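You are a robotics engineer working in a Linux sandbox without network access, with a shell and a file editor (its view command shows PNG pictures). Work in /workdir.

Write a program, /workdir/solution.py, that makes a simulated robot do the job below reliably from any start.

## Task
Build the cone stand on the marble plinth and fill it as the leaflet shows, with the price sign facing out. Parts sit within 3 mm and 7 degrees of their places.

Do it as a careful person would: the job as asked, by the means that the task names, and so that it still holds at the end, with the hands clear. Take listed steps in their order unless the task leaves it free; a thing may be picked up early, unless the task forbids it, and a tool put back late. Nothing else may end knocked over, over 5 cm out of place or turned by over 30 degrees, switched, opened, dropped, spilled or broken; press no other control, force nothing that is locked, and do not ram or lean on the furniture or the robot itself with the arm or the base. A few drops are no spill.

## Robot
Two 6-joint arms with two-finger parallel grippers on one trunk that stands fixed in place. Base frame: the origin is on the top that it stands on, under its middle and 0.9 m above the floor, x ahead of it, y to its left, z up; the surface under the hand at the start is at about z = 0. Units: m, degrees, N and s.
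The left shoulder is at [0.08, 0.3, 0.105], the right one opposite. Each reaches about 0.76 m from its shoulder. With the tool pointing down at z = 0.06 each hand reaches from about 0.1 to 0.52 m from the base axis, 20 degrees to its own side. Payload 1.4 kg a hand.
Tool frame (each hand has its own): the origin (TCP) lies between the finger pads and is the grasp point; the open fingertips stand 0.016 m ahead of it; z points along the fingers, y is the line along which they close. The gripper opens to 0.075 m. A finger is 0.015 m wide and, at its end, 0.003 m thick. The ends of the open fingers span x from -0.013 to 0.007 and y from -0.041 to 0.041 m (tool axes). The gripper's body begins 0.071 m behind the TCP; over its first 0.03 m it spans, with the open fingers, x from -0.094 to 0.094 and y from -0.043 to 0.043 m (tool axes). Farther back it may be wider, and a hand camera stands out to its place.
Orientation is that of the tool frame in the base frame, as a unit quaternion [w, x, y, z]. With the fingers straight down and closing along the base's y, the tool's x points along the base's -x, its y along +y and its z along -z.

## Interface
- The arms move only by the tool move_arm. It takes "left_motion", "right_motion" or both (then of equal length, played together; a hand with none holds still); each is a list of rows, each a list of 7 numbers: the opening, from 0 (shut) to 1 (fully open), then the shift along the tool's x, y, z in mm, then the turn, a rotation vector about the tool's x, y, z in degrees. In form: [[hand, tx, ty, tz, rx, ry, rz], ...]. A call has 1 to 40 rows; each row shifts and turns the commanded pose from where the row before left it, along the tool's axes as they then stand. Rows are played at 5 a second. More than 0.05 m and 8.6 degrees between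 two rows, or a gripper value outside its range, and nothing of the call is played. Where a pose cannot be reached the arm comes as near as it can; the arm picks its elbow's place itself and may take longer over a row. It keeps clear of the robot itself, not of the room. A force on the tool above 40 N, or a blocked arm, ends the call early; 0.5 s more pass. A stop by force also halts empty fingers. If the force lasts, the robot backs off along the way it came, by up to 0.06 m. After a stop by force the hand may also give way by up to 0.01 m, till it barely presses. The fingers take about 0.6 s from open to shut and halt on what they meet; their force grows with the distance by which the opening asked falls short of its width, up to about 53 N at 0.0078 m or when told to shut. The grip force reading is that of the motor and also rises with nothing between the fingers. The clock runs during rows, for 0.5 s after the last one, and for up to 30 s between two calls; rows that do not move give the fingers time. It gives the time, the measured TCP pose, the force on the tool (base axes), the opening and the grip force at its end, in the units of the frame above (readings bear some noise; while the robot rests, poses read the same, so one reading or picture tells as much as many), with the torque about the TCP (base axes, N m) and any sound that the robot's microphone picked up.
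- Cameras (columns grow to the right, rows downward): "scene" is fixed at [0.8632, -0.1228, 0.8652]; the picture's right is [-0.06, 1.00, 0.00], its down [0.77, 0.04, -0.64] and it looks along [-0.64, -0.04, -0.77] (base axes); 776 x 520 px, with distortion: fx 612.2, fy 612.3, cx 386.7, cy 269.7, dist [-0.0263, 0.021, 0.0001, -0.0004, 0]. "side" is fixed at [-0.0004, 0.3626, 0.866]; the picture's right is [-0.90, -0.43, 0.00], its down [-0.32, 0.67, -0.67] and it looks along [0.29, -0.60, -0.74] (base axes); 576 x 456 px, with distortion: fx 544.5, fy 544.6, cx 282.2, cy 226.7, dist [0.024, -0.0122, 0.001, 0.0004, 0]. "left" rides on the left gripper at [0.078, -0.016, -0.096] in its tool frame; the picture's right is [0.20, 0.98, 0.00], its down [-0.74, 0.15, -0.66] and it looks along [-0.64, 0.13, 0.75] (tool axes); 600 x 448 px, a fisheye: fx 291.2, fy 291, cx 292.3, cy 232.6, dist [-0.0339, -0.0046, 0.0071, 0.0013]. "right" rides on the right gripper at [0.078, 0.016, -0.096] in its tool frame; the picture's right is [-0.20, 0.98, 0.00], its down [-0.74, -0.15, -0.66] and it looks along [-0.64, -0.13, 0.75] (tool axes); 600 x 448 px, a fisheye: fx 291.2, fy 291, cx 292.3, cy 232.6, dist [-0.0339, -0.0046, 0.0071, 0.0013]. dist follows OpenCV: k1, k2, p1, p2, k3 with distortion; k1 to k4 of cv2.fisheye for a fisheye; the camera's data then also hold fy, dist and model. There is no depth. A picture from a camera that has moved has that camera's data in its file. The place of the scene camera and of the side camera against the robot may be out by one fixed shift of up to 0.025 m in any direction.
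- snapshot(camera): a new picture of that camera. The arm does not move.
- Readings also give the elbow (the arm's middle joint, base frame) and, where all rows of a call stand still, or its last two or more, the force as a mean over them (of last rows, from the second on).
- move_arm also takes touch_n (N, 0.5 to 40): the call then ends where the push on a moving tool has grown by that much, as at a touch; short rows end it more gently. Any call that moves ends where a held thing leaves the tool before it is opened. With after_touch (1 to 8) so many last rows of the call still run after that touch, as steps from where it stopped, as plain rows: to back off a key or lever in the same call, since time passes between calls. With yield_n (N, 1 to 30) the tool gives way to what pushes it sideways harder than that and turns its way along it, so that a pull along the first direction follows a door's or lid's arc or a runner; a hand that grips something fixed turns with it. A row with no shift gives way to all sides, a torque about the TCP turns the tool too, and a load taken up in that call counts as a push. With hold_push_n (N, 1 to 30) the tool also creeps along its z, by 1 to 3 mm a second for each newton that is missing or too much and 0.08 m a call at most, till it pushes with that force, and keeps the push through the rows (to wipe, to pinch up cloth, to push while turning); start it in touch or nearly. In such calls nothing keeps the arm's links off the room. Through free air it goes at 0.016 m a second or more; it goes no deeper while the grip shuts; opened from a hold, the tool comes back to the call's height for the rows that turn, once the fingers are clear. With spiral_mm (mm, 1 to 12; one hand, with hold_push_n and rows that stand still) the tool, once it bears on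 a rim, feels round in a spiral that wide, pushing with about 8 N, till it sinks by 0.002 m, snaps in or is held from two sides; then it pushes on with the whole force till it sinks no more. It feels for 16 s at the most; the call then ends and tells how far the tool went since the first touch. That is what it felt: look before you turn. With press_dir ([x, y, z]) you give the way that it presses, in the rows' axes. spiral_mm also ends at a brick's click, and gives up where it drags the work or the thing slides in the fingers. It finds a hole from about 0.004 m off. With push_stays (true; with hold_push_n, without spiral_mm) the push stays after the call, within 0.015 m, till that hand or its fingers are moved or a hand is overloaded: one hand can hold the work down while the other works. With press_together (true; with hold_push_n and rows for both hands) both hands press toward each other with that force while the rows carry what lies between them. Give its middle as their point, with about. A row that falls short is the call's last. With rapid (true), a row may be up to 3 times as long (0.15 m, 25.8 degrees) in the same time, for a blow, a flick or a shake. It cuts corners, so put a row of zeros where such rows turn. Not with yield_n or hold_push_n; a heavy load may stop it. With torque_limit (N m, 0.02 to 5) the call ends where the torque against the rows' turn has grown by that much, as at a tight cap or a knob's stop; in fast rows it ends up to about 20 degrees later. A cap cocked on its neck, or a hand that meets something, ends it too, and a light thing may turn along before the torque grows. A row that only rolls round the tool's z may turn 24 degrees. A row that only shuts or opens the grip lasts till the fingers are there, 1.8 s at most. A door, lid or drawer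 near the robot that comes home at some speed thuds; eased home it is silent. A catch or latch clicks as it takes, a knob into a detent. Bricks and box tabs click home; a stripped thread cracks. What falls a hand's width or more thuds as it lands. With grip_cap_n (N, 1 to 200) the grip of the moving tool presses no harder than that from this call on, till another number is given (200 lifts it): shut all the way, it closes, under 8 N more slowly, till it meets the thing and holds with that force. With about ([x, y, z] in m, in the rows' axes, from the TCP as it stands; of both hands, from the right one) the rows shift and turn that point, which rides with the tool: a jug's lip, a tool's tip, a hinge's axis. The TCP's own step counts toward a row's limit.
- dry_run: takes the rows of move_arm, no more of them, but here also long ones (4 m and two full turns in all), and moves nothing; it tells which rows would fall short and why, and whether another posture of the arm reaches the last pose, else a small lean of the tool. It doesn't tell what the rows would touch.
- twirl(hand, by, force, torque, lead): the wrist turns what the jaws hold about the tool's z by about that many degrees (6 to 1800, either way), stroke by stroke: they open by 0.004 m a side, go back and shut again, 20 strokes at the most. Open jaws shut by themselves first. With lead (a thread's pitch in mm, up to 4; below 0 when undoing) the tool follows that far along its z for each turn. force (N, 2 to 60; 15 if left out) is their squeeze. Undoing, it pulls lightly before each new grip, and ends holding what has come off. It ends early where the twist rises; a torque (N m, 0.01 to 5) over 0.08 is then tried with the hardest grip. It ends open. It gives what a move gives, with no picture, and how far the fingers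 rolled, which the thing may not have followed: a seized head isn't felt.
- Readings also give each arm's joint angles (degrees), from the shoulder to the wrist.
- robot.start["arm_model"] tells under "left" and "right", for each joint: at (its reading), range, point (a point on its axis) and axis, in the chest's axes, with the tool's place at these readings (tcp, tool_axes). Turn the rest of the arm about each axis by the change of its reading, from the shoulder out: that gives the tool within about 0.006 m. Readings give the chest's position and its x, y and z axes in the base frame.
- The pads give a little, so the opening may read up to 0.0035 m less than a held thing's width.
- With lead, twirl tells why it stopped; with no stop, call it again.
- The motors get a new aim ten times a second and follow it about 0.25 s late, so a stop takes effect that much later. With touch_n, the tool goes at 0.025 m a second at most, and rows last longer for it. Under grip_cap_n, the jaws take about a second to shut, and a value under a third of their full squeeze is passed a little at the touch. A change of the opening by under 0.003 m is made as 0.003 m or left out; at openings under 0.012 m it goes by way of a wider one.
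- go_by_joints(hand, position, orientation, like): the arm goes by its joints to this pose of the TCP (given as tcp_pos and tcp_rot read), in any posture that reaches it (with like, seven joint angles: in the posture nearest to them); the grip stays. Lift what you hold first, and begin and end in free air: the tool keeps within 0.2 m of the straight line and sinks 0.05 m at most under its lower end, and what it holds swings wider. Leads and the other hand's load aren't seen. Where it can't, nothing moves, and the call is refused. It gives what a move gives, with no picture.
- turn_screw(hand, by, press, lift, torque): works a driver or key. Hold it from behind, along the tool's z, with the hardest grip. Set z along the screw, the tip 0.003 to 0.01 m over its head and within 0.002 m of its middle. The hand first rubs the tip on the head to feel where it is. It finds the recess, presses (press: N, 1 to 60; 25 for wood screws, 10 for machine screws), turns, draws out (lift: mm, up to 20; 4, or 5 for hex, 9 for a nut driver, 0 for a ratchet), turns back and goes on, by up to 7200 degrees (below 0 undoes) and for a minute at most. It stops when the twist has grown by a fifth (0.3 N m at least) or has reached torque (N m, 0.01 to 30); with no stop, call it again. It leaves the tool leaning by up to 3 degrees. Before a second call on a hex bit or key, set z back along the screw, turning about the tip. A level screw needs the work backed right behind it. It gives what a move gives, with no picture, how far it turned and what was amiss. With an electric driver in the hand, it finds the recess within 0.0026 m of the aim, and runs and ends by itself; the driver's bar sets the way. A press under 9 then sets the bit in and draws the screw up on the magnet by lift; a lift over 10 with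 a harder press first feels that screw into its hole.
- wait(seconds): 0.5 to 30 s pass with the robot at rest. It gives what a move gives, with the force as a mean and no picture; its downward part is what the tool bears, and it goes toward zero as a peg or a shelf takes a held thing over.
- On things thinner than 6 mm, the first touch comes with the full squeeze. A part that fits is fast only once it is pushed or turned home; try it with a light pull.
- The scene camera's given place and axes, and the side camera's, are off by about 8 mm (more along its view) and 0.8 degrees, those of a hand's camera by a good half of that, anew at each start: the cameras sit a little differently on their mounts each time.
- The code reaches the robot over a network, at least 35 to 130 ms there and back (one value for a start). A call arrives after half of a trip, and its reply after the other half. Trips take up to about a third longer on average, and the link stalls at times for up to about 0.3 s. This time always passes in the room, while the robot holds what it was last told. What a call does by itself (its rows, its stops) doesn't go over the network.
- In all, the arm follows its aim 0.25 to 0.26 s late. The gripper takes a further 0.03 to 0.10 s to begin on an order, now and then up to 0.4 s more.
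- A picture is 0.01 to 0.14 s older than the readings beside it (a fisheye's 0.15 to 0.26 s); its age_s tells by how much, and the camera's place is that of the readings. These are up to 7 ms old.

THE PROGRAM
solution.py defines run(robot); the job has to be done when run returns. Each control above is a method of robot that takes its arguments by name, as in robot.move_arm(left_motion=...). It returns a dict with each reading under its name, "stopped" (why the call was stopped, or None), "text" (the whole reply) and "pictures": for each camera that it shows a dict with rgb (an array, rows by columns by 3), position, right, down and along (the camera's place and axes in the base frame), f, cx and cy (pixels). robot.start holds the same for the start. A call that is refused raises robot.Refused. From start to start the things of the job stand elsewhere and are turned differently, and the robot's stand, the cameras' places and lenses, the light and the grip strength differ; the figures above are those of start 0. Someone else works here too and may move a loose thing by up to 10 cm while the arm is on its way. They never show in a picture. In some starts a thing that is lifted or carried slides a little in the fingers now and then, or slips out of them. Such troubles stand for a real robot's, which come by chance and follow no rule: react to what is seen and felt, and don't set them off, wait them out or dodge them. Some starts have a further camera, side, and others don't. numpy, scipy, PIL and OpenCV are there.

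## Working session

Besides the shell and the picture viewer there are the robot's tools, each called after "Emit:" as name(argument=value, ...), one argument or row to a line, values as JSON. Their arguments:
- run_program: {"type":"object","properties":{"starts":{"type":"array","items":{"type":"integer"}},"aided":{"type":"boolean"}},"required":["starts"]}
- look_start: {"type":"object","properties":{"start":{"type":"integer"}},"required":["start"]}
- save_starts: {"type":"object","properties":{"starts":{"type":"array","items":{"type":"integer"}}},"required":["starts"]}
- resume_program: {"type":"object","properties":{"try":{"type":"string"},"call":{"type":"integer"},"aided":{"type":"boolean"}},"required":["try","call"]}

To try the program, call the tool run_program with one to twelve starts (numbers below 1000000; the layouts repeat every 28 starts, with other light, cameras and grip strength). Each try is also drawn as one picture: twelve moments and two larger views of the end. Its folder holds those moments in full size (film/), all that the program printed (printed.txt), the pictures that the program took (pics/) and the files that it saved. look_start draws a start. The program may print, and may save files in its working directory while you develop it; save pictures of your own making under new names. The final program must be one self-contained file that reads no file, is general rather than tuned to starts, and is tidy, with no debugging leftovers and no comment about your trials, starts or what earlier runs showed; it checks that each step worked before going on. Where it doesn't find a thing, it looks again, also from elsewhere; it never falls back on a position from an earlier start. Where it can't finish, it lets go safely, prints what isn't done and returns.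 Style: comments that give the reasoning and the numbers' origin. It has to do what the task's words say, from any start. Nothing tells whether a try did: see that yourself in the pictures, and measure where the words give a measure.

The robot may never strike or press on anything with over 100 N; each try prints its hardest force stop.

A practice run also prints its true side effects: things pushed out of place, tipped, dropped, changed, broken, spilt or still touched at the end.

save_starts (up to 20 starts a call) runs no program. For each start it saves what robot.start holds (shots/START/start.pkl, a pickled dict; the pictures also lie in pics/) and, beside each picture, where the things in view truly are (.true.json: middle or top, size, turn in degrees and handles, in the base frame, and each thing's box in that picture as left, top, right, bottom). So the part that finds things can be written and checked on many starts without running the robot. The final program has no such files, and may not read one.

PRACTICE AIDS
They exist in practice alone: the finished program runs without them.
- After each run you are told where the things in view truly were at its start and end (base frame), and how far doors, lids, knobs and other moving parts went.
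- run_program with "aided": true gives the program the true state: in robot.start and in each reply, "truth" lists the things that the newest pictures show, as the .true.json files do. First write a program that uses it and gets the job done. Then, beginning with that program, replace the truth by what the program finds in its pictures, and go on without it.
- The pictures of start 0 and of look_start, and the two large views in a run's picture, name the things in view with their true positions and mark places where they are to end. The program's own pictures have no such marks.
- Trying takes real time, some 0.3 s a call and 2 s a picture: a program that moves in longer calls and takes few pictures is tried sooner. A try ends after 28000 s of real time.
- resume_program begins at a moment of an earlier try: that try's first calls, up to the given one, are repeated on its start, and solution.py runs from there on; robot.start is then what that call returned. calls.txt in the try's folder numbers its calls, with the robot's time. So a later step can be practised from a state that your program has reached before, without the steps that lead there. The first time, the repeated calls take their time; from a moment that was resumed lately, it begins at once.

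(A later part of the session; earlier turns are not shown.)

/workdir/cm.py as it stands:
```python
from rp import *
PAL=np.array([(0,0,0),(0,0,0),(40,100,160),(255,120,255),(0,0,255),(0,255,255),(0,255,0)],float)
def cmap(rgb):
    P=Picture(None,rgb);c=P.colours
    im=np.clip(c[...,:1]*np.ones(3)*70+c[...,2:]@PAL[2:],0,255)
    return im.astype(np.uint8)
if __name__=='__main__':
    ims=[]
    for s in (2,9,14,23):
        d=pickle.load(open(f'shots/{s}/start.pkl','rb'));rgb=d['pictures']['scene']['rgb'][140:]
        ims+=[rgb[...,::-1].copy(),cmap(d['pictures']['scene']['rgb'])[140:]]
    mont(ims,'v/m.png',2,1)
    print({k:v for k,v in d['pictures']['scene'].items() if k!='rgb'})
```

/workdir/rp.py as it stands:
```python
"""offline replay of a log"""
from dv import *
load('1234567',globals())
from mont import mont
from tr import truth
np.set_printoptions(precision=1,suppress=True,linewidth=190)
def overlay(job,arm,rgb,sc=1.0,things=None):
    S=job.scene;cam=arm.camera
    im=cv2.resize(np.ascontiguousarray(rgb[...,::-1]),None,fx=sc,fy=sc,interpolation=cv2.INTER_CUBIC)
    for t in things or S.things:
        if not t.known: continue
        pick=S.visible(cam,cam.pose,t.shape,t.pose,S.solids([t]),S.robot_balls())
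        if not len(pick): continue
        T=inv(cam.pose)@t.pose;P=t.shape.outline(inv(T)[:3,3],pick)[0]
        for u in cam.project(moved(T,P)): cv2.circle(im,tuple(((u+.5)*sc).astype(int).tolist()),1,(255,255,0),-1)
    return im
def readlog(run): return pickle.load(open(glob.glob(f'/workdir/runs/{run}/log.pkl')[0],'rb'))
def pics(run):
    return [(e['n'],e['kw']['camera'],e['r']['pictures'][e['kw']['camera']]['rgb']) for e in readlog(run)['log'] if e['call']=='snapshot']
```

```bash
cd /workdir; cat src/p7*.py
```

```text
# ---------------------------------------------------------------- the job

def level(x, y, z, yaw_deg=0):
    return shift(x, y, z) @ turn(Z, yaw_deg * DEG)


class Seat:
    """A place for a thing, on a carrier or on the table. The thing comes down to it from above.

    depth: how long the tab and its slot overlap; 0 for a loose fit.
    stages: the heights at which the hand halts to look and to correct.
    releases: the heights at which it may let go, where there is no room to go all the way.
    doubt_allowed: with more, the other hand has to watch. It is about half of what a tab's
    chamfer catches, or of the room round a cone's tip."""

    def __init__(self, carrier, local, depth=0, stages=(25, 8), releases=(0,), doubt_allowed=None):
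        self.carrier, self.local, self.depth, self.releases = carrier, local, depth, releases
        self.stages = (depth + 16, depth + 3.5) if depth else stages
        self.doubt_allowed = doubt_allowed or (1 if depth else 2)

    @property
    def pose(self):
        return self.carrier.pose @ self.local if self.carrier else self.local


# The next step with a thing: the tool's pose is that for taking it or, once it is held, for leaving it.
Step = collections.namedtuple('Step', 'risk arm grasp tool seat')


class Job(Mover):
    FOOT, TAB = 13.5, 18  # the lengths of the parts' lower tabs and of an upright's upper one
    CONE_GRIP = 14  # N; enough for a cone's weight, and gentle on its paper

    def __init__(self, robot):
        super().__init__(robot)
        new = self.scene.new
        upright, shelf, sign = upright_shape(), shelf_shape(), sign_shape()
        cones = [ConeShape(colour) for colour in (RED, YELLOW, GREEN)]
        standard_grasps(upright, shelf, sign, cones)
        self.plinth = plinth = new('plinth', plinth_shape(), flat=True)
        self.parts_board = board = new('parts board', parts_board_shape(), flat=True)
        self.cone_board = new('cone board', cone_board_shape(), flat=True)
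        self.leaflet = new('leaflet', leaflet_shape(), flat=True)
        self.shelf = new('shelf', shelf)
        self.uprights = [new(f'{which} upright', upright) for which in ('first', 'second')]
        self.sign = new('price sign', sign)
        self.cones = [new(f'{name} cone', shape) for name, shape in zip(('red', 'yellow', 'green'), cones)]
        self.cap = new('bottle cap', cap_shape(), flat=True)

        # Where the parts wait on their board, and where the leaflet has them.
        slots = [level(70, 10, HOLDER_TOP, 90), level(70, -80, HOLDER_TOP, 90), level(70, 100, HOLDER_TOP)]
        self.shelf.seats = [Seat(board, level(-50, 0, HOLDER_TOP + 4, 90), releases=(1,))]
        self.sign.seats = [Seat(board, slot @ way @ shift(0, 0, -SIGN_FOOT), self.FOOT)
                           for slot in slots[::-1] for way in (EYE, HALF_TURN)]
        for part, way in zip(self.uprights, (1, -1)):
            part.seats = [Seat(board, slot @ shift(0, 0, -UPRIGHT_FOOT), self.FOOT) for slot in slots[:2][::way]]
        for part in (self.shelf, self.sign, *self.uprights):
            part.put(board, part.seats[0].local, spread(1, 1))
        upright_z = PLINTH_TOP - UPRIGHT_FOOT
        self.end_slots = [Seat(plinth, level(x, ROW_Y, upright_z, 90), self.FOOT) for x in (-SLOT_X, SLOT_X)]
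        self.goals = dict(zip(self.uprights, self.end_slots))
        self.goals[self.shelf] = Seat(plinth, level(0, ROW_Y, upright_z + UPRIGHT_SHOULDER + 4), self.TAB)
        for cone, x in zip(self.cones, (-CONE_PITCH, 0, CONE_PITCH)):  # the tip stands in the plinth's hole
            self.goals[cone] = Seat(plinth, level(x, ROW_Y, 73), stages=(90, 34, 24), releases=(1.5, 10))
        self.goals[self.sign] = Seat(plinth, level(0, SIGN_Y, PLINTH_TOP - SIGN_FOOT), self.FOOT, releases=(0, 7),
                                     doubt_allowed=0.2)
        for part, goal in self.goals.items():
            part.seats = part.seats + (self.end_slots if part in self.uprights else [goal])
        self.done, self.failures, self.halts = set(), collections.Counter(), collections.Counter()

    # ---- getting to know the table and the arms

    def explore(self):
        """Finds all things. Until then the hands stay above the tallest loose thing, and short of
        the far side, where the leaflet and the bottle stand."""
        self.scene.keep_out = [Solid([[(150, 0), (900, 0), (900, 280), (575, 280), (490, 140), (150, 140)]], 2000, ON_EDGE)]
        for arm in self.arms:  # leaning the upper arm back lifts the hand straight off what lies under it
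            postures = np.linspace(arm.q, arm.q - [0, 26 * DEG, 0, 0, 0, 0], 8)[1:]
            self.play(arm, link_frames(SHOULDERS[arm.side], postures)[:, 6])
        self.overlook()
        wanted = [self.plinth, self.parts_board, self.cone_board, self.leaflet, *self.cones]
        spots = itertools.cycle(self.SPOTS)
        for count in range(3 * len(self.SPOTS)):
            unsure = [thing for thing in wanted if not thing.confirmed or thing.misses]
            if not unsure:
                self.scene.keep_out = [block((200, 2000, 230), (740, 0, 115))]
                return
            found = [thing for thing in unsure if thing.known and not thing.misses]
            self.survey(found[count % len(found)].pose[:2, 3] if found and count % 4 < 3 else next(spots))
        raise Trouble('not found: ' + ', '.join(thing.name for thing in unsure))

    def calibrate(self):
        """Lets each arm look at the plinth and at its own board from the most telling postures."""
        for arm in self.arms[::-1]:
            self.park(self.other(arm))
            board = min(self.parts_board, self.cone_board, key=lambda board: norm((board.pose - arm.base)[:2, 3]))
            for things in [[self.plinth]] * 4 + [[board, *self.scene.cargo(board)]] * 3:
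                self.inspect(arm, things, (170, 330))

    # ---- choosing how to bring a thing to its seat

    def lift(self, thing):
        """How far a thing has to go straight up to come clear of what holds it."""
        balls = moved_balls(thing.pose, thing.shape.balls)
        return next((height for height in (28, 40, 55, 70)
                     if self.scene.clearance(balls + [0, 0, height, 0], [thing]) > 5), 90)

    def prospects(self, arm, thing, seat, tools, widths):
        """For each grasp: the merit of leaving the thing at a seat, the tool's pose, and the release."""
        planner = Planner(self.scene, arm, [thing], alone=True)
        merits, poses = zip(*(planner.best_tools(thing.shape, shift(0, 0, release) @ seat.pose, tools, widths,
                                                 LEAVING, seat.stages[0] - release) for release in seat.releases))
        merits = np.array(merits) - 2 * np.arange(len(merits))[:, None]
        best, each = merits.argmax(0), np.arange(len(tools))
        return merits[best, each], np.array(poses)[best, each], np.array(seat.releases)[best]

    def held_prospect(self, thing, seat):
        arm = thing.carrier
        return [each[0] for each in self.prospects(arm, thing, seat, inv(thing.local)[None], np.array([arm.gap]))]

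    def bare_spots(self, thing, rests):
        """Random seats on the table or on a board, 2 cm clear of all else."""
        others = [(solid, inv(frame)) for solid, frame in self.scene.solids([thing])]
        boards = self.parts_board, self.cone_board
        for _ in range(1500):
            T = level(RANDOM.uniform(170, 470), RANDOM.uniform(*sorted(board.pose[1, 3] for board in boards)), 0,
                      RANDOM.uniform(0, 360)) @ RANDOM.choice(rests)
            balls = moved_balls(T, thing.shape.balls)
            on = [board for board in boards if (abs(moved(inv(board.pose), balls[:, :3])[:, :2]) < [122, 132]).all()]
            floors = [board.shape.solids[0] for board in on]
            T, balls = shift(0, 0, BOARD_TOP * len(on)) @ T, balls + [0, 0, BOARD_TOP * len(on), 0]
            if all((solid.distance(moved(back, balls[:, :3])) > balls[:, 3] + 20).all()
                   for solid, back in others if not any(solid is floor for floor in floors)):
                yield Seat(None, T, releases=(1.5,))

    def stopovers(self, thing):
        """Seats where a thing can be left and taken anew; those in which it stands come first."""
        seats = [seat for seat in thing.seats if seat.carrier is self.parts_board]
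        if thing is self.sign:  # its foot also goes into the cones' rack, turned any way
            seats += [Seat(self.cone_board, level(RACK_X, y, RACK_TOP - SIGN_FOOT, yaw + 15 * hole), self.FOOT)
                      for yaw in (0, 180, 90, 270, 45, 225, 135, 315) for hole, y in enumerate(RACK_HOLES)]
        others = [part.pose for part in self.goals if part.known and part is not thing]
        yield from (seat for seat in seats if all(norm((other - seat.pose)[:2, 3]) > 20 for other in others))
        yield from self.bare_spots(thing, thing.shape.rests[:1] if thing in self.cones else thing.shape.rests)

    def plan(self, thing, goal, stopovers=()):
        """The first step of the least risky way to the goal: straight there, or by stopovers at
        which the grasp is changed. Risks add up along a way; 1 is a mere trifle, 10 is bold."""
        grasps = thing.shape.grasps
        halt = 3 + 2 * self.halts[thing]  # the price of a stopover grows, so that there is an end to them

        def risk(merit):
            return np.maximum(6 - merit, 0) ** 2 / 12 + (10 - merit) / 10

        def leg(here, there):
            return here + there + 0.4 * grasps.costs

        if thing.held:
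            taking = 0
        else:
            merits, tools = zip(*(Planner(self.scene, arm, [thing], alone=True).best_tools(
                thing.shape, thing.pose, grasps.tools, grasps.widths, TAKING, self.lift(thing)) for arm in self.arms))
            taking = risk(np.array(merits))
        tables, steps = [], []  # for each seat: the risks of all grasps there, and the best step to it
        for seat in itertools.chain([goal], itertools.islice(stopovers, 45)):
            tables.append(risk(np.array([self.prospects(arm, thing, seat, grasps.tools, grasps.widths)[0]
                                         for arm in self.arms])))
            if thing.held:
                merit, tool, _ = self.held_prospect(thing, seat)
                steps.append(Step(risk(merit), thing.carrier, None, tool, seat))
            else:
                risks = leg(taking, tables[-1])
                side, grasp = np.unravel_index(risks.argmin(), risks.shape)
                steps.append(Step(risks.min(), self.arms[side], grasp, tools[side][grasp], seat))
            legs = halt + np.array([leg(table, np.array(tables)).min((1, 2)) for table in tables])
            onward = np.r_[0, (legs + np.r_[0, legs[1:, 0]]).min(1)[1:]]  # by one more stopover at most
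            best = min((step._replace(risk=step.risk + rest) for step, rest in zip(steps, onward)),
                       key=lambda step: step.risk)
            # No stopover can do better than the best taking and the best leaving.
            least = halt + leg(0, tables[0]).min() + (0 if thing.held else leg(taking, 0).min())
            if best.risk < least + 1 + len(steps) / 8:
                break
        return best

    # ---- taking and leaving

    def pick(self, thing, step):
        arm, width = step.arm, thing.shape.grasps.widths[step.grasp]
        relative, rise = inv(thing.pose) @ step.tool, self.lift(thing)
        self.park(self.other(arm))
        self.set_gap(arm, opening(width, TAKING))
        self.travel(arm, arm.posture(step.tool @ shift(0, 0, -BACK_OFF)))
        self.look(arm.camera, [thing])
        tips = np.array([(0, -width / 2, 10), (0, width / 2, 10)])

        def aim(back):
            tool = thing.pose @ relative
            if not thing.is_sure or norm((tool - step.tool)[:3, 3]) > 12:
                raise Trouble(f'the {thing.name} is no longer where it was')
            return tool @ shift(0, 0, -back)

        try:
            for back, tolerance in ((25, 2), (0, 1.2)):
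                self.steer(arm, lambda: aim(back), tips, tolerance, [thing])
            before = aim(0)
            self.set_gap(arm, 0, grip_cap_n=self.CONE_GRIP if thing in self.cones else 200)
            if not max(width - 8, 2) < arm.gap < width + 5:
                raise Trouble(f'the fingers did not close on the {thing.name}')
        except Trouble:
            self.set_gap(arm, opening(width, TAKING))
            self.glide(arm, step.tool @ shift(0, 0, -BACK_OFF))
            raise
        # The pads centre and square the thing; only what is off within their plane stays so.
        off = step_between(before, arm.pose) * [1, 0, 1, 0, 1, 0]
        thing.put(arm, inv(relative @ motion(off)),
                  spread(1, (2, 1.5, 2)) if thing in self.cones else spread((1, 0.5, 1), (1.2, 1.5, 1.2)))
        arm.held, thing.misses = thing, 0
        self.glide(arm, shift(0, 0, rise) @ arm.pose, 4)
        self.look(arm.camera, [thing])

    def place(self, thing, seat):
        arm = thing.carrier
        _, tool, release = self.held_prospect(thing, seat)
        turned = inv(seat.pose) @ shift(0, 0, -release) @ tool @ thing.local  # the symmetry that was chosen
        subjects = [thing, seat.carrier] if seat.carrier else []
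        points = thing.shape.balls[:, :3]
        heights = moved(seat.pose @ turned, points)[:, 2]
        lowest = points[heights < heights.min() + 5]

        def aim(height):
            now = shift(0, 0, height) @ seat.pose @ turned @ inv(thing.local)
            if not all(each.is_sure for each in subjects) or norm((now - tool)[:2, 3]) > 30:
                raise Trouble(f'the {thing.name} or its seat is not where it should be')
            return now

        def doubt():  # how far sideways the lowest points may be from where they are believed
            J = np.array([np.r_[axis, np.cross(point, axis)] for point in lowest for axis in (X, Y)])
            return np.sqrt(dot(J @ self.scene.belief.doubt(seat.carrier, thing)[1], J).max())

        def come_to(height, tolerance):
            return self.steer(arm, lambda: aim(height), moved(thing.local, lowest), tolerance, subjects)

        self.park(self.other(arm))
        self.travel(arm, arm.posture(aim(seat.stages[0])))
        self.look(arm.camera, subjects)
        try:
            for attempt in range(5):
                for height in seat.stages[:-1]:
                    seen = come_to(height, 2)
                if subjects and (attempt or thing not in seen or doubt() > seat.doubt_allowed):
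                    self.watch(arm, subjects)
                come_to(seat.stages[-1], 0.7 if seat.depth else 1.5)
                self.lower(arm, aim, release or -5)
                if not subjects:  # a bare spot cannot be missed
                    break
                thing.loosen(thing.leeway / 4)
                self.look_on(arm, subjects)
                if self.offset(thing, seat)[0] < release + 3:
                    break
                self.back_up(arm, seat)
            else:
                raise Trouble(f'the {thing.name} does not go into its place')
        except Trouble:
            if arm.held:
                self.back_up(arm, seat)
            raise
        self.park(self.other(arm))
        arm.held = None
        thing.put(seat.carrier, seat.local @ turned, spread((1.5, 1.5, 3), 3))
        self.set_gap(arm, opening(max(arm.gap, 6), LEAVING))
        self.glide(arm, arm.pose @ shift(0, 0, -BACK_OFF))
        self.look(arm.camera, [thing])

    def lower(self, arm, aim, bottom):
        """Brings the held thing down to a height above its seat, or until it bears on something.

        The soft arm swerves under load, so each short step steers back to the seat's axis. What
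        catches on the lip of its hole is rubbed round it under a light push."""
        free_lag = (arm.read - arm.command)[2, 3]
        for _ in range(8):
            height, push = (arm.pose - aim(0))[2, 3], (arm.read - arm.command)[2, 3] - free_lag  # about 1 N a mm
            if height < bottom or push > (11 if height > 3 else 5):
                break
            if push > 5:
                self.play(arm, [shift(x, y, 0) @ arm.command for x, y in [*disc(3)[::8], *disc(3)[::8], (0, 0)]])
            self.glide(arm, aim(max(height - 6, bottom - 1)), 3)
        self.relax(arm)

    def put_down(self, thing):
        """Leaves a held thing on a bare spot: at rest if the grasp allows, or else as it hangs."""
        balls = moved_balls(thing.pose, thing.shape.balls)
        hanging = pose(thing.pose[:3, :3], (thing.pose[2, 3] - (balls[:, 2] - balls[:, 3]).min()) * Z)
        for rests in (thing.shape.rests, [hanging], [hanging]):
            seats = itertools.islice(self.bare_spots(thing, rests), 40)
            merit, seat = max(((self.held_prospect(thing, seat)[0], seat) for seat in seats),
                              key=lambda pair: pair[0], default=(-1, None))
            if merit > 0:
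                try:
                    return self.place(thing, seat)
                except Trouble as trouble:
                    if not thing.held:
                        raise
                    print(trouble)
        raise Trouble(f'there is no room to put the {thing.name} down')

    def back_up(self, arm, seat):
        """Lifts the held thing straight out of its seat."""
        self.glide(arm, shift(0, 0, max(seat.stages[0] - (arm.held.pose - seat.pose)[2, 3], 0)) @ arm.pose, 4)
        arm.strain(1.5)

    def watch(self, arm, things):
        """Brings the other hand's camera to where it sees both the held thing and its seat."""
        arm.held.loosen(spread(0.5, 1))  # many pictures from one camera share their faults
        self.watcher = self.other(arm) if self.inspect(self.other(arm), things, (150, 380)) else None

    # ---- checking, and the order of the work

    def offset(self, thing, seat):
        """How far (mm) and by what angle a thing is from a seat, up to its symmetries."""
        steps = np.array([step_between(seat.pose @ symmetry, thing.pose) for symmetry in thing.shape.symmetries])
        if thing in self.cones:
            steps[:, 5] = 0
        return norm(steps[0, :3]), norm(steps[:, 3:], axis=1).min()

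    def check(self, thing):
        """Looks whether a thing sits in its place. A near miss gets a second and a third look."""
        self.done.discard(thing)
        for _ in range(3):
            self.locate(thing)
            if thing in self.uprights:
                nearest = min(self.end_slots, key=lambda slot: self.offset(thing, slot))
                if self.offset(thing, nearest)[0] < 20:
                    self.goals[thing] = nearest
            distance, angle = self.offset(thing, self.goals[thing])
            if distance < 2.4 and angle < 5.5 * DEG:  # a little within the task's 3 mm and 7 degrees
                thing.hand_over(self.plinth, spread(0.5, 1))
                self.done.add(thing)
            if thing in self.done or distance > 8:
                break
            thing.loosen(thing.leeway / 2)
        return thing in self.done

    def next_part(self):
        """The part that the leaflet's order calls for; None when all are done."""
        held = [arm.held for arm in self.arms if arm.held]
        if held:
            return held[0]
        uprights = [upright for upright in self.uprights if upright not in self.done]
        if uprights:  # either may go into either slot
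            taken = [self.goals[upright] for upright in self.uprights if upright in self.done]
            for upright in uprights:
                if not upright.is_sure and self.check(upright):
                    return self.next_part()
            pairs = [(upright, slot) for upright in uprights for slot in self.end_slots if slot not in taken]
            upright, self.goals[upright] = min(pairs, key=lambda pair: self.plan(*pair).risk + self.failures[pair[0]])
            return upright
        red, yellow, green = self.cones  # the middle one goes in best while it has no neighbours
        cones = sorted([yellow, red, green], key=lambda cone: self.failures[cone])
        return next((part for part in [self.shelf, *cones, self.sign] if part not in self.done), None)

    def advance(self, thing):
        """Takes a thing to its place or to a stopover, and checks the outcome."""
        if thing.held and not thing.is_sure and not self.inspect(self.other(thing.carrier), [thing]) >= {thing}:
            self.put_down(thing)  # it has shifted in the fingers, and is easier to find on the table
        for other in self.scene.things:  # whatever has been moved may be in the way
            if other.confirmed and other.misses > 1 and not other.held and other is not thing:
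                if other is self.cap:  # too small to be worth a search; it is found again in passing
                    other.lose()
                else:
                    self.check(other) if other in self.done else self.locate(other)
        if not self.plinth.is_sure:
            self.locate(self.plinth)
        if not thing.held and self.check(thing):
            return
        goal, stopovers = self.goals[thing], []
        while True:
            step = self.plan(thing, goal, itertools.chain(stopovers, self.stopovers(thing)))
            # A cone that lies awkwardly waits for its turn to come again: the others may make room.
            if step.risk > (9 + 6 * self.failures[thing] if thing in self.cones and not thing.held else 40):
                if thing.held:
                    self.put_down(thing)
                raise Trouble(f'no good grasp brings the {thing.name} on')
            try:
                if thing.held:
                    self.place(thing, step.seat)
                    break
                self.pick(thing, step)
                stopovers = [step.seat]
            except Trouble:
                if thing.held or thing.is_sure:
                    step.arm.setbacks.append(step.tool)
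                raise
        if step.seat is not goal:
            self.halts[thing] += 1
        elif not self.check(thing):
            raise Trouble(f'the {thing.name} has not stayed in its place')

    def review(self):
        """Looks the finished stand over; a part that does not show in its place is checked by itself."""
        parts, seen = list(self.goals), set()
        for part in parts:
            part.loosen(part.leeway / 3)
        for _ in range(3):
            seen |= self.inspect(self.arm_for(self.plinth.pose[:3, 3]), [self.plinth, *parts], (190, 300))
        for part in parts:
            if part not in seen or not part.is_sure or self.offset(part, self.goals[part])[0] > 2.4:
                self.check(part)

    def build(self):
        self.explore()
        self.calibrate()
        for _ in range(60):
            thing = None
            try:
                thing = self.next_part()
                if thing:
                    self.advance(thing)
                else:
                    self.review()
                    if self.done >= set(self.goals):
                        return
            except Trouble as trouble:
                print(trouble)
                self.failures[thing] += 1
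                if self.failures[thing] > 10:
                    return

    def finish(self):
        """Puts down whatever is still held, takes the hands away and tells what is not done."""
        for arm in self.arms:
            try:
                if arm.held:
                    self.put_down(arm.held)
                self.park(arm)
            except Trouble as trouble:
                print(trouble)
        missing = [part.name for part in self.goals if part not in self.done]
        print('Not in place: ' + ', '.join(missing) if missing else 'The stand is built and filled.')


def run(robot):
    job = Job(robot)
    try:
        job.build()
    except Trouble as trouble:
        print(trouble)
    job.finish()
```

```bash
cd /workdir; ls runs/013_start237; ls runs/013_start237/film; sed -n 100,150p runs/013_start237/printed.txt | cut -c1-250; cat sh.py; cat dev/hook.py
```

```text
calls.txt
film
film.png
log.pkl
pics
printed.txt
solution.py
00_0s.png
01_55s.png
02_107s.png
03_146s.png
04_210s.png
05_319s.png
06_449s.png
07_634s.png
08_888s.png
09_989s.png
10_1188s.png
11_1369s.png
#214 657s look l yeco+87/95(0)
#216 659s look l yeco+89/93(1)
#219 664s look l pl+17/20(1) yeco+84/85(1) local [33.8  0.3 10.6] | slid [ 0.  0.  0.  0. -0.  0.] sd [0.6 0.7 0.6 0.3 0.5 2. ]
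#219 664s   held gap 52.2 grip 12
#219 664s plan yellow cone 0.2 left direct 1s
#219 664s PLACE yellow cone goal [ 270.9 -101.    73.2] release 1.5
#222 678s look l pl?0/0(-1) yeco+77/88(1) | slid [ 0.4 -0.  -0.2  0.   0.3 -0. ] sd [0.7 0.5 0.6 0.3 0.6 2.1] at [ 2.6  1.9 87.1  0.2  0.1  0.8]
#225 681s look l pl?0/0(-1) yeco+76/87(0) | slid [ 0.5 -0.  -0.3  0.   0.2 -0. ] sd [0.6 0.4 0.5 0.2 0.5 2.1] at [-1.6 -0.6 88.1  0.3  0.4 -0.1]
#228 685s look l pl+30/31(1) yeco+70/81(0) | slid [ 0.5  0.  -0.4  0.   0.3 -0.1] sd [0.4 0.4 0.3 0.2 0.4 2.1] at [-0.6 -1.  34.3  0.  -0.3 -0.2]
#230 687s look l pl+52/56(4) yeco+68/82(0) | slid [ 0.5  0.1 -0.4  0.   0.4 -0.1] sd [0.4 0.3 0.3 0.2 0.4 2.1] at [ 0.4 -1.2 24.4 -0.1  0.  -0.2]
#235 695s   inserted to -0.1
#236 695s look l pl+40/44(0) yeco+57/74(0) | slid [ 0.6  0.1 -0.4  0.   0.6 -0.1] sd [0.5 0.4 0.5 0.3 0.6 2.1] at [-0.1  0.8  0.1 -0.2  0.4  0. ]
#239 699s look l pl+49/56(2) yeco+70/82(0)
#244 725s look r pl+84/93(1) yeco+63/74(2)
#244 725s sits yellow cone True [-0.5 -0.7 -0.3 -0.1 -0.  -0. ]
#249 749s look l pl+40/40(0) reco-13/100(1)>12/99(6)>50/74(5406) DET[reco [646.8  62.7  20.3] 92/102]
#251 758s look l reco+72/97(9)
#251 758s plan red cone inf right direct 26s
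#251 !! no good grasp brings the red cone on
#254 796s look l pl+52/52(1) grco+75/82(1)
#254 796s plan green cone 3.3 left via 2s
#254 796s PICK green cone left at [394.1  92.6  26.6] grasp [ 2.6  0.  32.5] y [-0. -1. -0.] z [-0.9  0.   0.5] w 52.0 tool z [ 0.5  0.4 -0.7] lift 28
#258 810s look l grco+91/98(3)
#261 812s look l grco+91/95(2)
#264 816s look l grco+86/90(2)
#267 821s look l grco+72/83(1) local [ 26.2  -0.5 -17. ] | slid [ 0. -0.  0. -0. -0.  0.] sd [0.7 0.8 0.7 0.4 0.7 2. ]
#267 821s   held gap 51.2 grip 10
#267 821s plan green cone 3.3 left via 1s
#267 821s PLACE green cone stopover [178.6 123.   16.5] release 1.5
#270 835s look l | slid [-0.   0.1  0.   0.   0.1  0.1] sd [0.7 0.7 0.7 0.3 0.6 2.1]
#272 837s look l | slid [-0.   0.2 -0.   0.  -0.   0.1] sd [0.6 0.7 0.6 0.2 0.5 2.1]
#275 840s look l | slid [ 0.1  0.2 -0.1  0.   0.1  0.1] sd [0.5 0.6 0.6 0.2 0.4 2.1]
#279 845s   inserted to 0.0
#282 849s look l grco+88/96(0)
#285 867s look l pl+54/61(1) grco+89/91(7)
#285 867s plan green cone 0.2 left direct 1s
#285 867s PICK green cone left at [178.6 123.1  17.1] grasp [ 2.9  0.  34.8] y [-0. -1. -0.] z [-1.   0.  -0.3] w 55.0 tool z [ 0.   0.1 -1. ] lift 28
#288 876s look l pl+44/59(1) grco+85/92(3)
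#291 879s look l pl+38/47(0) grco+82/94(0)
#294 883s look l pl+28/38(1) grco+84/94(1)
#297 888s look l pl+43/51(0) grco+82/87(1) local [32.6  0.1 10.3] | slid [0. 0. 0. 0. 0. 0.] sd [0.7 0.6 0.6 0.3 0.5 2. ]
#297 888s   held gap 52.2 grip 13
#297 888s plan green cone 0.2 left direct 1s
#297 888s PLACE green cone goal [ 332.2 -130.3   73.3] release 1.5
   #298 TEXT ['stopped in row 6 (left hand): the held thing left the tool; the commanded pose is now the measured one']
#299 !! the green cone slipped out of the fingers
#301 902s look l reco+88/102(5)
#301 902s plan red cone inf right direct 22s
#301 !! no good grasp brings the red cone on
#304 936s look s pl+33/33(0) DET[grco [173.   88.7  40.6] 72/88]
#307 954s look l pl+87/91(0) grco+45/93(16)>87/92(16)
"""show logged pictures with the believed outlines: sh.py run n1 n2 ... (state after the picture)"""
from rp import *
import rp
from cm import cmap
class R: pass
_jobs={}
def newjob(D):
    r=R();r.start=D['start'];r.Refused=Exception;return Job(r)
def restore(job,L,n,after=False):
    """state just before call n (after: just before the next call)"""
    e=L[n-1+after];S=job.scene;names={t.name:t for t in S.things};names.update({a.side:a for a in S.arms});names[None]=None
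    last=[f['r'] for f in L[:n-1+after] if 'left_tcp_pos' in f['r']]
    for a in S.arms:
        a.q=None
        if last: a.take(last[-1])
        a.q=e['q'][a.side];a.errors=e['err'][a.side].copy();a.nudge(0);a.held=None;a.command=e['cmd'][a.side]
    S.overview.local=e['over']
    for t in S.things:
        t.misses,t.confirmed=e.get('flags',{}).get(t.name,(0,True))
        if t.name in e['things']:
            c,t.local,_=e['things'][t.name];t.carrier=names[c]
            if t.held: t.carrier.held=t
        elif t.carrier is None or t.carrier.known: t.local=None
    S.belief.cov=[f['cov'] for f in L[:n+after] if 'cov' in f][-1].copy()
    return e
def camera_of(job,name): return job.scene.overview if name=='scene' else [a for a in job.arms if a.side==name][0].camera
def show(job,L,n,sc=1.0,after=True):
    restore(job,L,n,after);c=L[n-1]['kw']['camera'];rgb=L[n-1]['r']['pictures'][c]['rgb']
    im=overlay(job,type('A',(),dict(camera=camera_of(job,c))),rgb,sc);cv2.putText(im,str(n),(5,20),0,.7,(0,255,255),2);return im
if __name__=='__main__':
    D=readlog(sys.argv[1]);L=D['log'];job=newjob(D);ns=[int(a) for a in sys.argv[2:] if a.isdigit()];ims=[]
    for n in ns:
        ims.append(show(job,L,n,1.1 if len(ns)<=4 else .85))
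        if 'c' in sys.argv: ims.append(cv2.resize(cmap(L[n-1]['r']['pictures'][L[n-1]['kw']['camera']]['rgb']),ims[-1].shape[1::-1]))
    mont(ims,'v/m.png',2 if len(ims)<=4 else 3)


# ======== development only
import pickle, time, traceback
np.set_printoptions(precision=1, suppress=True, linewidth=200)
LOG = []
class Spy:
    def __init__(s, robot): s.r = robot; s.start = robot.start; s.Refused = robot.Refused; s.n = 0; s.truth = robot.start.get('truth'); s.job = None; s.last = robot.start
    def __getattr__(s, name):
        def call(**kw):
            e = dict(n=s.n + 1, call=name, kw=kw)
            if s.job:
                e['cmd'] = {a.side: a.command for a in s.job.arms}; e['err'] = {a.side: a.errors.copy() for a in s.job.arms}
                e['things'] = {t.name: (getattr(t.carrier, 'name', None) or getattr(t.carrier, 'side', None), t.local, t.pose) for t in s.job.scene.things if t.known}
                e['gap'] = {a.side: a.gap for a in s.job.arms}; e['q'] = {a.side: a.q for a in s.job.arms}; e['over'] = s.job.scene.overview.local; e['flags'] = {t.name: (t.misses, t.confirmed) for t in s.job.scene.things}; e['grip'] = {a.side: a.grip for a in s.job.arms}; e['done'] = [t.name for t in s.job.done]; e['slots'] = [s.job.end_slots.index(s.job.goals[u]) for u in s.job.uprights]
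                if name == 'snapshot': e['cov'] = s.job.scene.belief.cov.astype(np.float64)
            r = getattr(s.r, name)(**kw); s.n += 1
            if r.get('truth'): s.truth = r['truth']
            if 'clock' in r: s.last = r
            e['r'] = {k: v for k, v in r.items() if k != 'arm_model'}
            LOG.append(e)
            if name != 'dry_run' and name != 'snapshot':
                ex = [l for l in r['text'].split('\n') if not l.startswith(('left_', 'right_', 'chest', 'clock', 'right joints', 'left joints'))]
                if ex: print('   #%d TEXT' % s.n, ex)
            return r
        return call
def say(*a): print('#%d %.0fs' % (SPY.n, SPY.last['clock']), *a, flush=True)
_fit, _track, _detect, _look = Scene.fit, Scene.track, Scene.detect, Mover.look
def print(*a, **k): __import__('builtins').print(*(['#%d !!' % SPY.n] if a and isinstance(a[0], Trouble) else []), *a, **k)
FITS = []; NOTES = []
def fit_(s, p, t, *a):
    f = _fit(s, p, t, *a); f.thing = t; f.sur = s.belief.surprise(p.camera, t, f) if f.expected >= 12 and t.known else -1; FITS.append(f); return f
def short(t): return ''.join(w[:2] for w in t.name.split())
def track_(s, p, t, insist):
    FITS.clear(); m = t.misses; r = _track(s, p, t, insist)
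    if FITS and (insist or FITS[0].expected >= 20 and (len(FITS) > 1 or t.name == 'plinth')): NOTES.append(short(t) + ('+' if r else '-' if t.misses > m else '?') + '>'.join('%d/%d(%.0f)' % (f.matched, f.expected, f.sur) for f in FITS))
    return r
def detect_(s, p, t, *a):
    FITS.clear(); r = _detect(s, p, t, *a)
    if r: NOTES.append('DET[%s %s %s]' % (short(t), t.pose[:3, 3], max(('%d/%d' % (f.matched, f.expected) for f in FITS if f.thing is t), key=lambda x: eval('2*' + x.replace('/', '-')))))
    return r
def vec(A, B): return step_between(A, B) / spread(1, 1)
def look_(s, cam, *a):
    NOTES.clear(); r = _look(s, cam, *a)
    for arm in s.arms:
        if arm.held:
            t = arm.held; T, cov = s.scene.belief.doubt(s.plinth, t)
            if getattr(t, 'first', None) is None or t.first[0] != s.picks: t.first = (s.picks, t.local); NOTES.append('local %s' % t.local[:3, 3])
            NOTES.append('| slid %s sd %s' % (vec(inv(t.first[1]), inv(t.local)), np.sqrt(np.diag(cov)) / spread(1, 1)))
            if t in s.goals and s.offset(t, s.goals[t])[0] < 110:
                NOTES.append('at %s' % min((vec(s.goals[t].pose, t.pose @ y) for y in t.shape.symmetries), key=lambda v: norm(v[3:])))
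    say('look', cam.name[0], *NOTES); return r
Scene.fit, Scene.track, Scene.detect, Mover.look = fit_, track_, detect_, look_
Job.picks = 0
def wrap(name, before, after=None):
    f = getattr(Job, name)
    def g(s, *a, **k):
        t0 = time.process_time()
        if before: before(s, *a, **k)
        r = f(s, *a, **k)
        if after: after(s, r, time.process_time() - t0, *a, **k)
        return r
    setattr(Job, name, g)
def on_pick(s, t, st):
    s.picks += 1; G = t.shape.grasps; g = st.grasp
    say('PICK', t.name, st.arm.side, 'at', t.pose[:3, 3], 'grasp', G.tools[g][:3, 3], 'y', G.tools[g][:3, 1], 'z', G.tools[g][:3, 2], 'w', G.widths[g], 'tool z', st.tool[:3, 2], 'lift', s.lift(t))
wrap('pick', on_pick, lambda s, r, dt, t, st: say('  held gap %.1f grip %.0f' % (st.arm.gap, SPY.last[st.arm.side + '_grip_force'])))
wrap('place', lambda s, t, seat: say('PLACE', t.name, 'goal' if seat is s.goals.get(t) else 'stopover', seat.pose[:3, 3], 'release', s.held_prospect(t, seat)[2]))
wrap('plan', None, lambda s, r, dt, t, goal, *a: a and say('plan', t.name, '%.1f' % r[0], r[1].side, 'direct' if r[4] is goal else 'via', '%.0fs' % dt))
wrap('check', None, lambda s, r, dt, t: s.offset(t, s.goals[t])[0] < 40 and say('sits', t.name, r, min((vec(s.goals[t].pose, t.pose @ y) for y in t.shape.symmetries), key=lambda v: norm(v[3:]))))
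wrap('watch', lambda s, *a: say('WATCH'))
wrap('lower', None, lambda s, r, dt, arm, aim, b: say('  inserted to %.1f' % (arm.pose - aim(0))[2, 3]))
wrap('review', lambda s: say('REVIEW'))
wrap('calibrate', lambda s: say('CALIBRATE'), lambda s, r, dt: show(s))
def show(job):
    for a in job.arms: print(a.side, *[str(np.round(x, 2).tolist()) for x in (a.errors / np.r_[spread(1, 1), [DEG] * 18, spread(1, 1)]).reshape(5, 6)])
    print('  ', *['%s %s' % (short(t), t.pose[:3, 3]) for t in job.scene.things if t.known])
def run(robot):
    global SPY
    SPY = Spy(robot); t0 = time.time()
    try:
        job = Job(SPY); SPY.job = job
        try: main(job)
        except Trouble as t: print(t)
        job.finish()
    except Exception: traceback.print_exc(file=__import__('sys').stdout)
    finally:
        if SPY.job: show(SPY.job)
        print('real %.0f s, cpu %.0f s' % (time.time() - t0, time.process_time()))
        pickle.dump(dict(start=robot.start, log=LOG), open('log.pkl', 'wb'))
```

```bash
cd /workdir; grep -n '#39[0-9]\|#4[0-9][0-9]' runs/013_start232/printed.txt | cut -c1-220 | head -70; cat t25.py
```

```text
177:#390 1123s look r prsi+59/62(7)
178:#392 1125s look r prsi+55/64(3)
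179:#396 1130s look r prsi+64/70(1)
180:#399 1135s look r prsi+52/58(1) local [-0.9 -0.1 18. ] | slid [ 0.  0.  0. -0.  0.  0.] sd [0.7 0.9 0.9 0.5 0.8 0.7]
181:#399 1135s   held gap 57.1 grip 57
182:#399 1135s plan price sign 0.9 right direct 0s
183:#399 1135s PLACE price sign goal [207.8  13.9  34.5] release 7
184:   #400 TEXT ['stopped in row 23 (right hand): the held thing left the tool; the commanded pose is now the measured one']
185:#401 !! the price sign slipped out of the fingers
186:#404 1156s look s pl+53/57(3) grco-24/78(0)>24/76(1)
187:#406 1164s look r pl+41/42(1) DET[prsi [ 208.4 -336.8   42.7] 49/62]
188:#409 1178s look r pl+68/75(1) prsi+29/92(55)>22/27(62)>42/69(651)
189:#409 1178s plan price sign inf right direct 4s
190:#409 !! no good grasp brings the price sign on
191:#412 1194s look r prsi+18/53(17)>43/66(270)
192:#412 1194s plan price sign inf right direct 4s
193:#412 !! no good grasp brings the price sign on
194:#414 1207s look r pl+85/96(1) prsi+43/69(26)>44/65(57)
195:#414 1207s plan price sign inf right direct 4s
196:#414 !! no good grasp brings the price sign on
197:#417 1222s look r prsi+40/54(20)
198:#417 1222s plan price sign inf right direct 4s
199:#417 !! no good grasp brings the price sign on
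200:#420 1238s look r pl+22/22(0) prsi+24/55(11)>33/47(60)
201:#420 1238s plan price sign inf right direct 4s
202:#420 !! no good grasp brings the price sign on
203:#424 1264s look r prsi+39/64(34)>43/63(40)
204:#424 1264s plan price sign inf right direct 4s
205:#424 !! no good grasp brings the price sign on
206:#426 1276s look r prsi+42/52(1)
207:#426 1276s plan price sign inf right direct 4s
208:#426 !! no good grasp brings the price sign on
209:#429 1293s look r pl+30/30(1) prsi+35/45(4)
210:#429 1293s plan price sign inf right direct 4s
211:#429 !! no good grasp brings the price sign on
212:#432 1308s look r pl+30/32(1) prsi+41/64(1)
213:#432 1308s plan price sign inf right direct 3s
214:#432 !! no good grasp brings the price sign on
215:#435 1322s look r pl+84/87(1) prsi+37/55(1)
216:#435 1322s plan price sign inf right direct 4s
217:#435 !! no good grasp brings the price sign on
"""detection after a drop"""
from sh import *
D=readlog('012_start200');L=D['log'];job=newjob(D);S=job.scene;t=job.cones[2]
for n in (307,309,315,318,326,329,335,337,343,345,348):
    e=L[n-1];c=e['kw']['camera'];cam=camera_of(job,c);restore(job,L,n,False);P=Picture(cam,e['r']['pictures'][c]['rgb'])
    tr=t.known and S.track(P,t,True) and t.pose[:3,3]
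    out=[]
    for k in range(2):
        restore(job,L,n,False)
        if t.known: t.lose()
        t.last_spot=np.array([380,250.]);t0=time.time()
        ok=S.detect(P,t);out+=[ok and t.pose[:3,3],ok and t.pose[:3,2]]
    print(n,'track',tr,'det',*out,'%.1fs'%(time.time()-t0))
```

View /workdir/runs/013_start237/film.png

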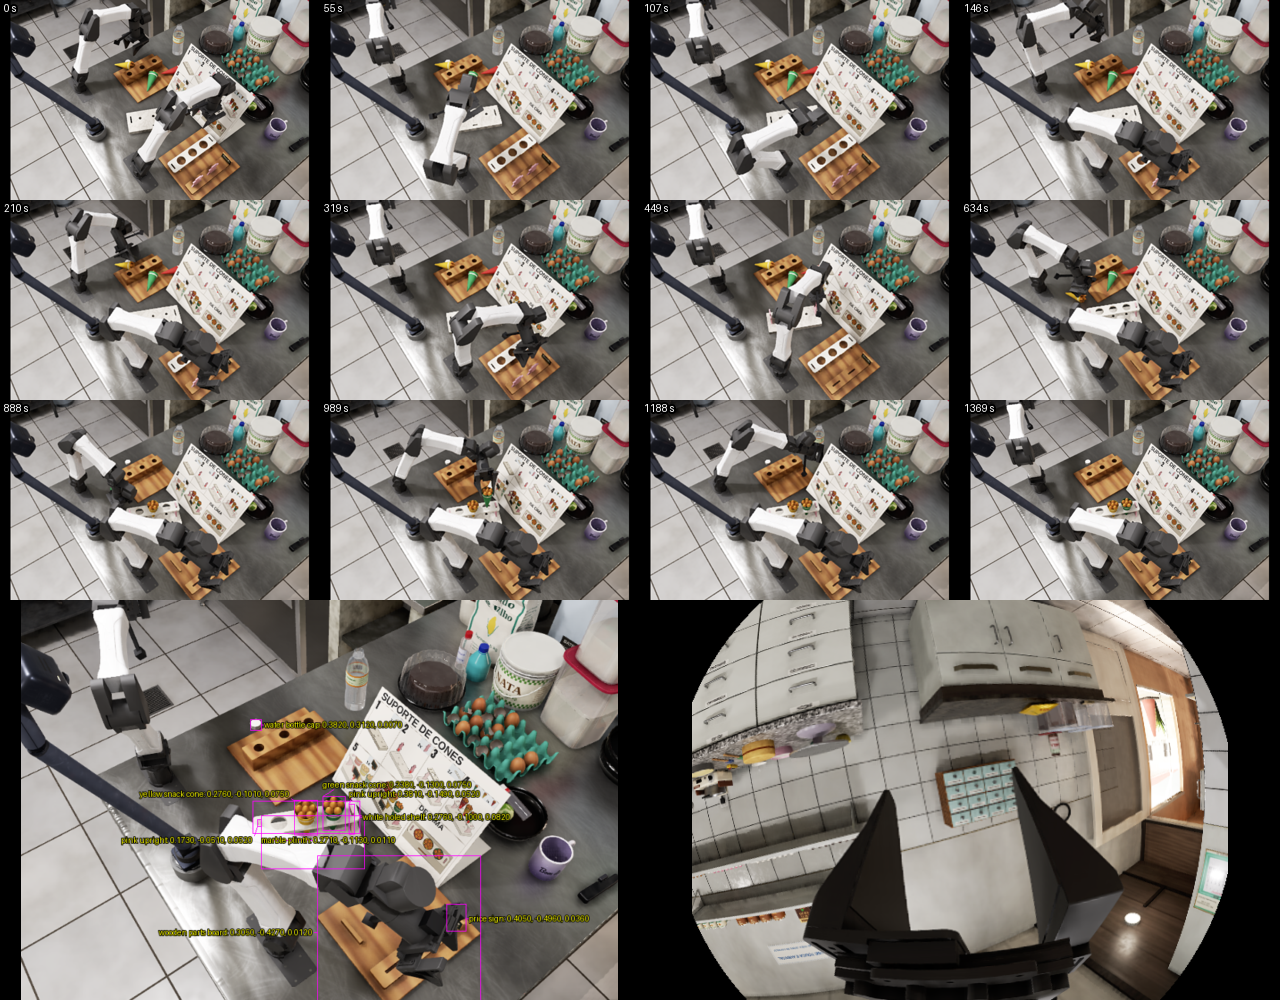

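```bash
cd /workdir; grep -n 'reco' runs/013_start237/printed.txt | cut -c1-220 | head -30; sed -n 1,28p runs/013_start237/printed.txt | cut -c1-250
```

```text
3:#12 62s look r pl+102/103(5) DET[reco [536.9  89.5  27.3] 90/103]
25:   pl [ 261.4 -114.3    0.1] pabo [ 293.4 -428.9   -0.1] cobo [395.8 153.2  -0. ] le [ 529.6 -203.3   -0. ] sh [ 293.7 -378.5   28.5] fiup [ 303.5 -498.6   54.7] seup [ 213.3 -498.8   54.4] prsi [ 393.6 -499.2   36.5]
91:#196 623s look l pl+75/78(1) reco?22/42(0)>23/44(2) | slid [ 0.1 -0.1 -0.3  0.   0.2  0.1] sd [0.6 0.6 0.6 0.3 0.5 2. ]
92:#198 624s look l pl+75/79(4) reco?23/42(0)>24/42(1) | slid [ 0.1 -0.1 -0.4  0.   0.2  0.1] sd [0.5 0.5 0.5 0.2 0.4 2. ]
93:#201 628s look l pl+63/66(1) reco?17/42(0)>14/41(3) | slid [ 0.1 -0.1 -0.4  0.   0.2  0.1] sd [0.4 0.5 0.4 0.2 0.3 2.1]
95:#206 634s look l pl+85/89(2) reco?29/49(0)>20/54(1) yeco+86/90(5)
115:#249 749s look l pl+40/40(0) reco-13/100(1)>12/99(6)>50/74(5406) DET[reco [646.8  62.7  20.3] 92/102]
116:#251 758s look l reco+72/97(9)
146:#301 902s look l reco+88/102(5)
169:#347 1058s look l reco+90/93(4)
172:#349 1088s look l pl+32/38(0) reco+94/101(2)
175:#351 1123s look l reco+89/92(6)
178:#353 1153s look l pl+78/81(2) seup?26/47(0)>26/46(1) reco+93/99(3)
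181:#355 1188s look l reco+79/95(4)
184:#357 1223s look l pl+24/28(1) reco+94/99(3)
187:#360 1262s look l reco+81/95(4)
190:#362 1296s look l reco+83/99(4)
193:#364 1329s look l reco+79/97(2)
199:   pl [ 265.4 -113.4    0.3] pabo [ 296.8 -428.2   -0.2] cobo [399.7 154.3  -0. ] le [ 533.7 -202.1   -0. ] sh [ 271.2 -101.    82.3] fiup [167.8 -51.3  52.4] seup [ 375.1 -150.5   52.5] prsi [ 397.  -498.6   36.7] r
#7 36s look s DET[pl [ 273.2 -119.9    0. ] 82/85] DET[cobo [414.  156.3  -0. ] 148/178] DET[le [ 551.4 -204.1    0. ] 156/160] DET[yeco [354.7 285.4  26.7] 84/93] DET[grco [411.6  92.1  26.7] 84/99]
#10 55s look r pl+155/167(4)
#12 62s look r pl+102/103(5) DET[reco [536.9  89.5  27.3] 90/103]
#17 88s look l pl+170/170(2)
#21 108s look r pl+140/157(5)
#23 117s look r DET[pabo [ 294.4 -428.3   -0. ] 82/108]
#26 132s look r pl+113/113(9)
#26 132s CALIBRATE
#30 154s look l pl+163/163(2)
#33 164s look l pl+128/147(3)
#36 176s look l pl+154/164(1)
#38 185s look l pl+113/121(2)
#41 196s look l cobo+140/143(3)
#44 210s look l pl+149/149(1) cobo+132/134(2)
#46 219s look l cobo+122/127(2)
#52 250s look r pl+114/119(8)
#55 261s look r pl+157/158(3)
#58 274s look r pl+138/164(2)
#60 283s look r pl+144/161(4)
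#62 292s look r pabo+57/65(2)
#64 301s look r pl+69/70(3) pabo+66/70(3)
#66 309s look r pabo+74/84(5)
right [6.9, -2.68, -1.73, 0.05, -0.36, -0.74] [-0.51, -0.55, 0.18, 3.51, 2.38, -0.86] [0.0, 0.1, 0.13, 0.55, 0.88, 0.0] [-0.15, 0.09, 0.03, 0.01, -0.1, 0.03] [0.58, -2.33, 1.14, -0.05, 0.39, 0.3]
left [-4.28, 1.96, -2.13, -0.06, -1.13, 0.08] [0.05, 0.45, -0.48, 0.89, -1.04, 2.64] [0.0, 0.05, 0.08, 0.41, 1.04, 0.0] [0.0, -0.0, -0.0, 0.0, 0.0, 0.0] [3.23, -1.32, 0.74, 0.12, -0.16, -0.26]
   pl [ 261.4 -114.3    0.1] pabo [ 293.4 -428.9   -0.1] cobo [395.8 153.2  -0. ] le [ 529.6 -203.3   -0. ] sh [ 293.7 -378.5   28.5] fiup [ 303.5 -498.6   54.7] seup [ 213.3 -498.8   54.4] prsi [ 393.6 -499.2   36.5] reco [533.5  79.8  28.1] yeco [3
#68 319s look r fiup+79/87(1)
#68 319s plan first upright 0.0 right direct 0s
#68 319s PICK first upright right at [ 303.3 -498.7   54.8] grasp [ 0.  0. 27.] y [0. 1. 0.] z [ 0.  0. -1.] w 6.0 tool z [ 0. -0. -1.] lift 28
```

```bash
cd /workdir; export OMP_NUM_THREADS=1 OPENBLAS_NUM_THREADS=1; python sh.py 013_start237 12 182 196 206 244 249 251 304 347
```

```text
(no output)
```

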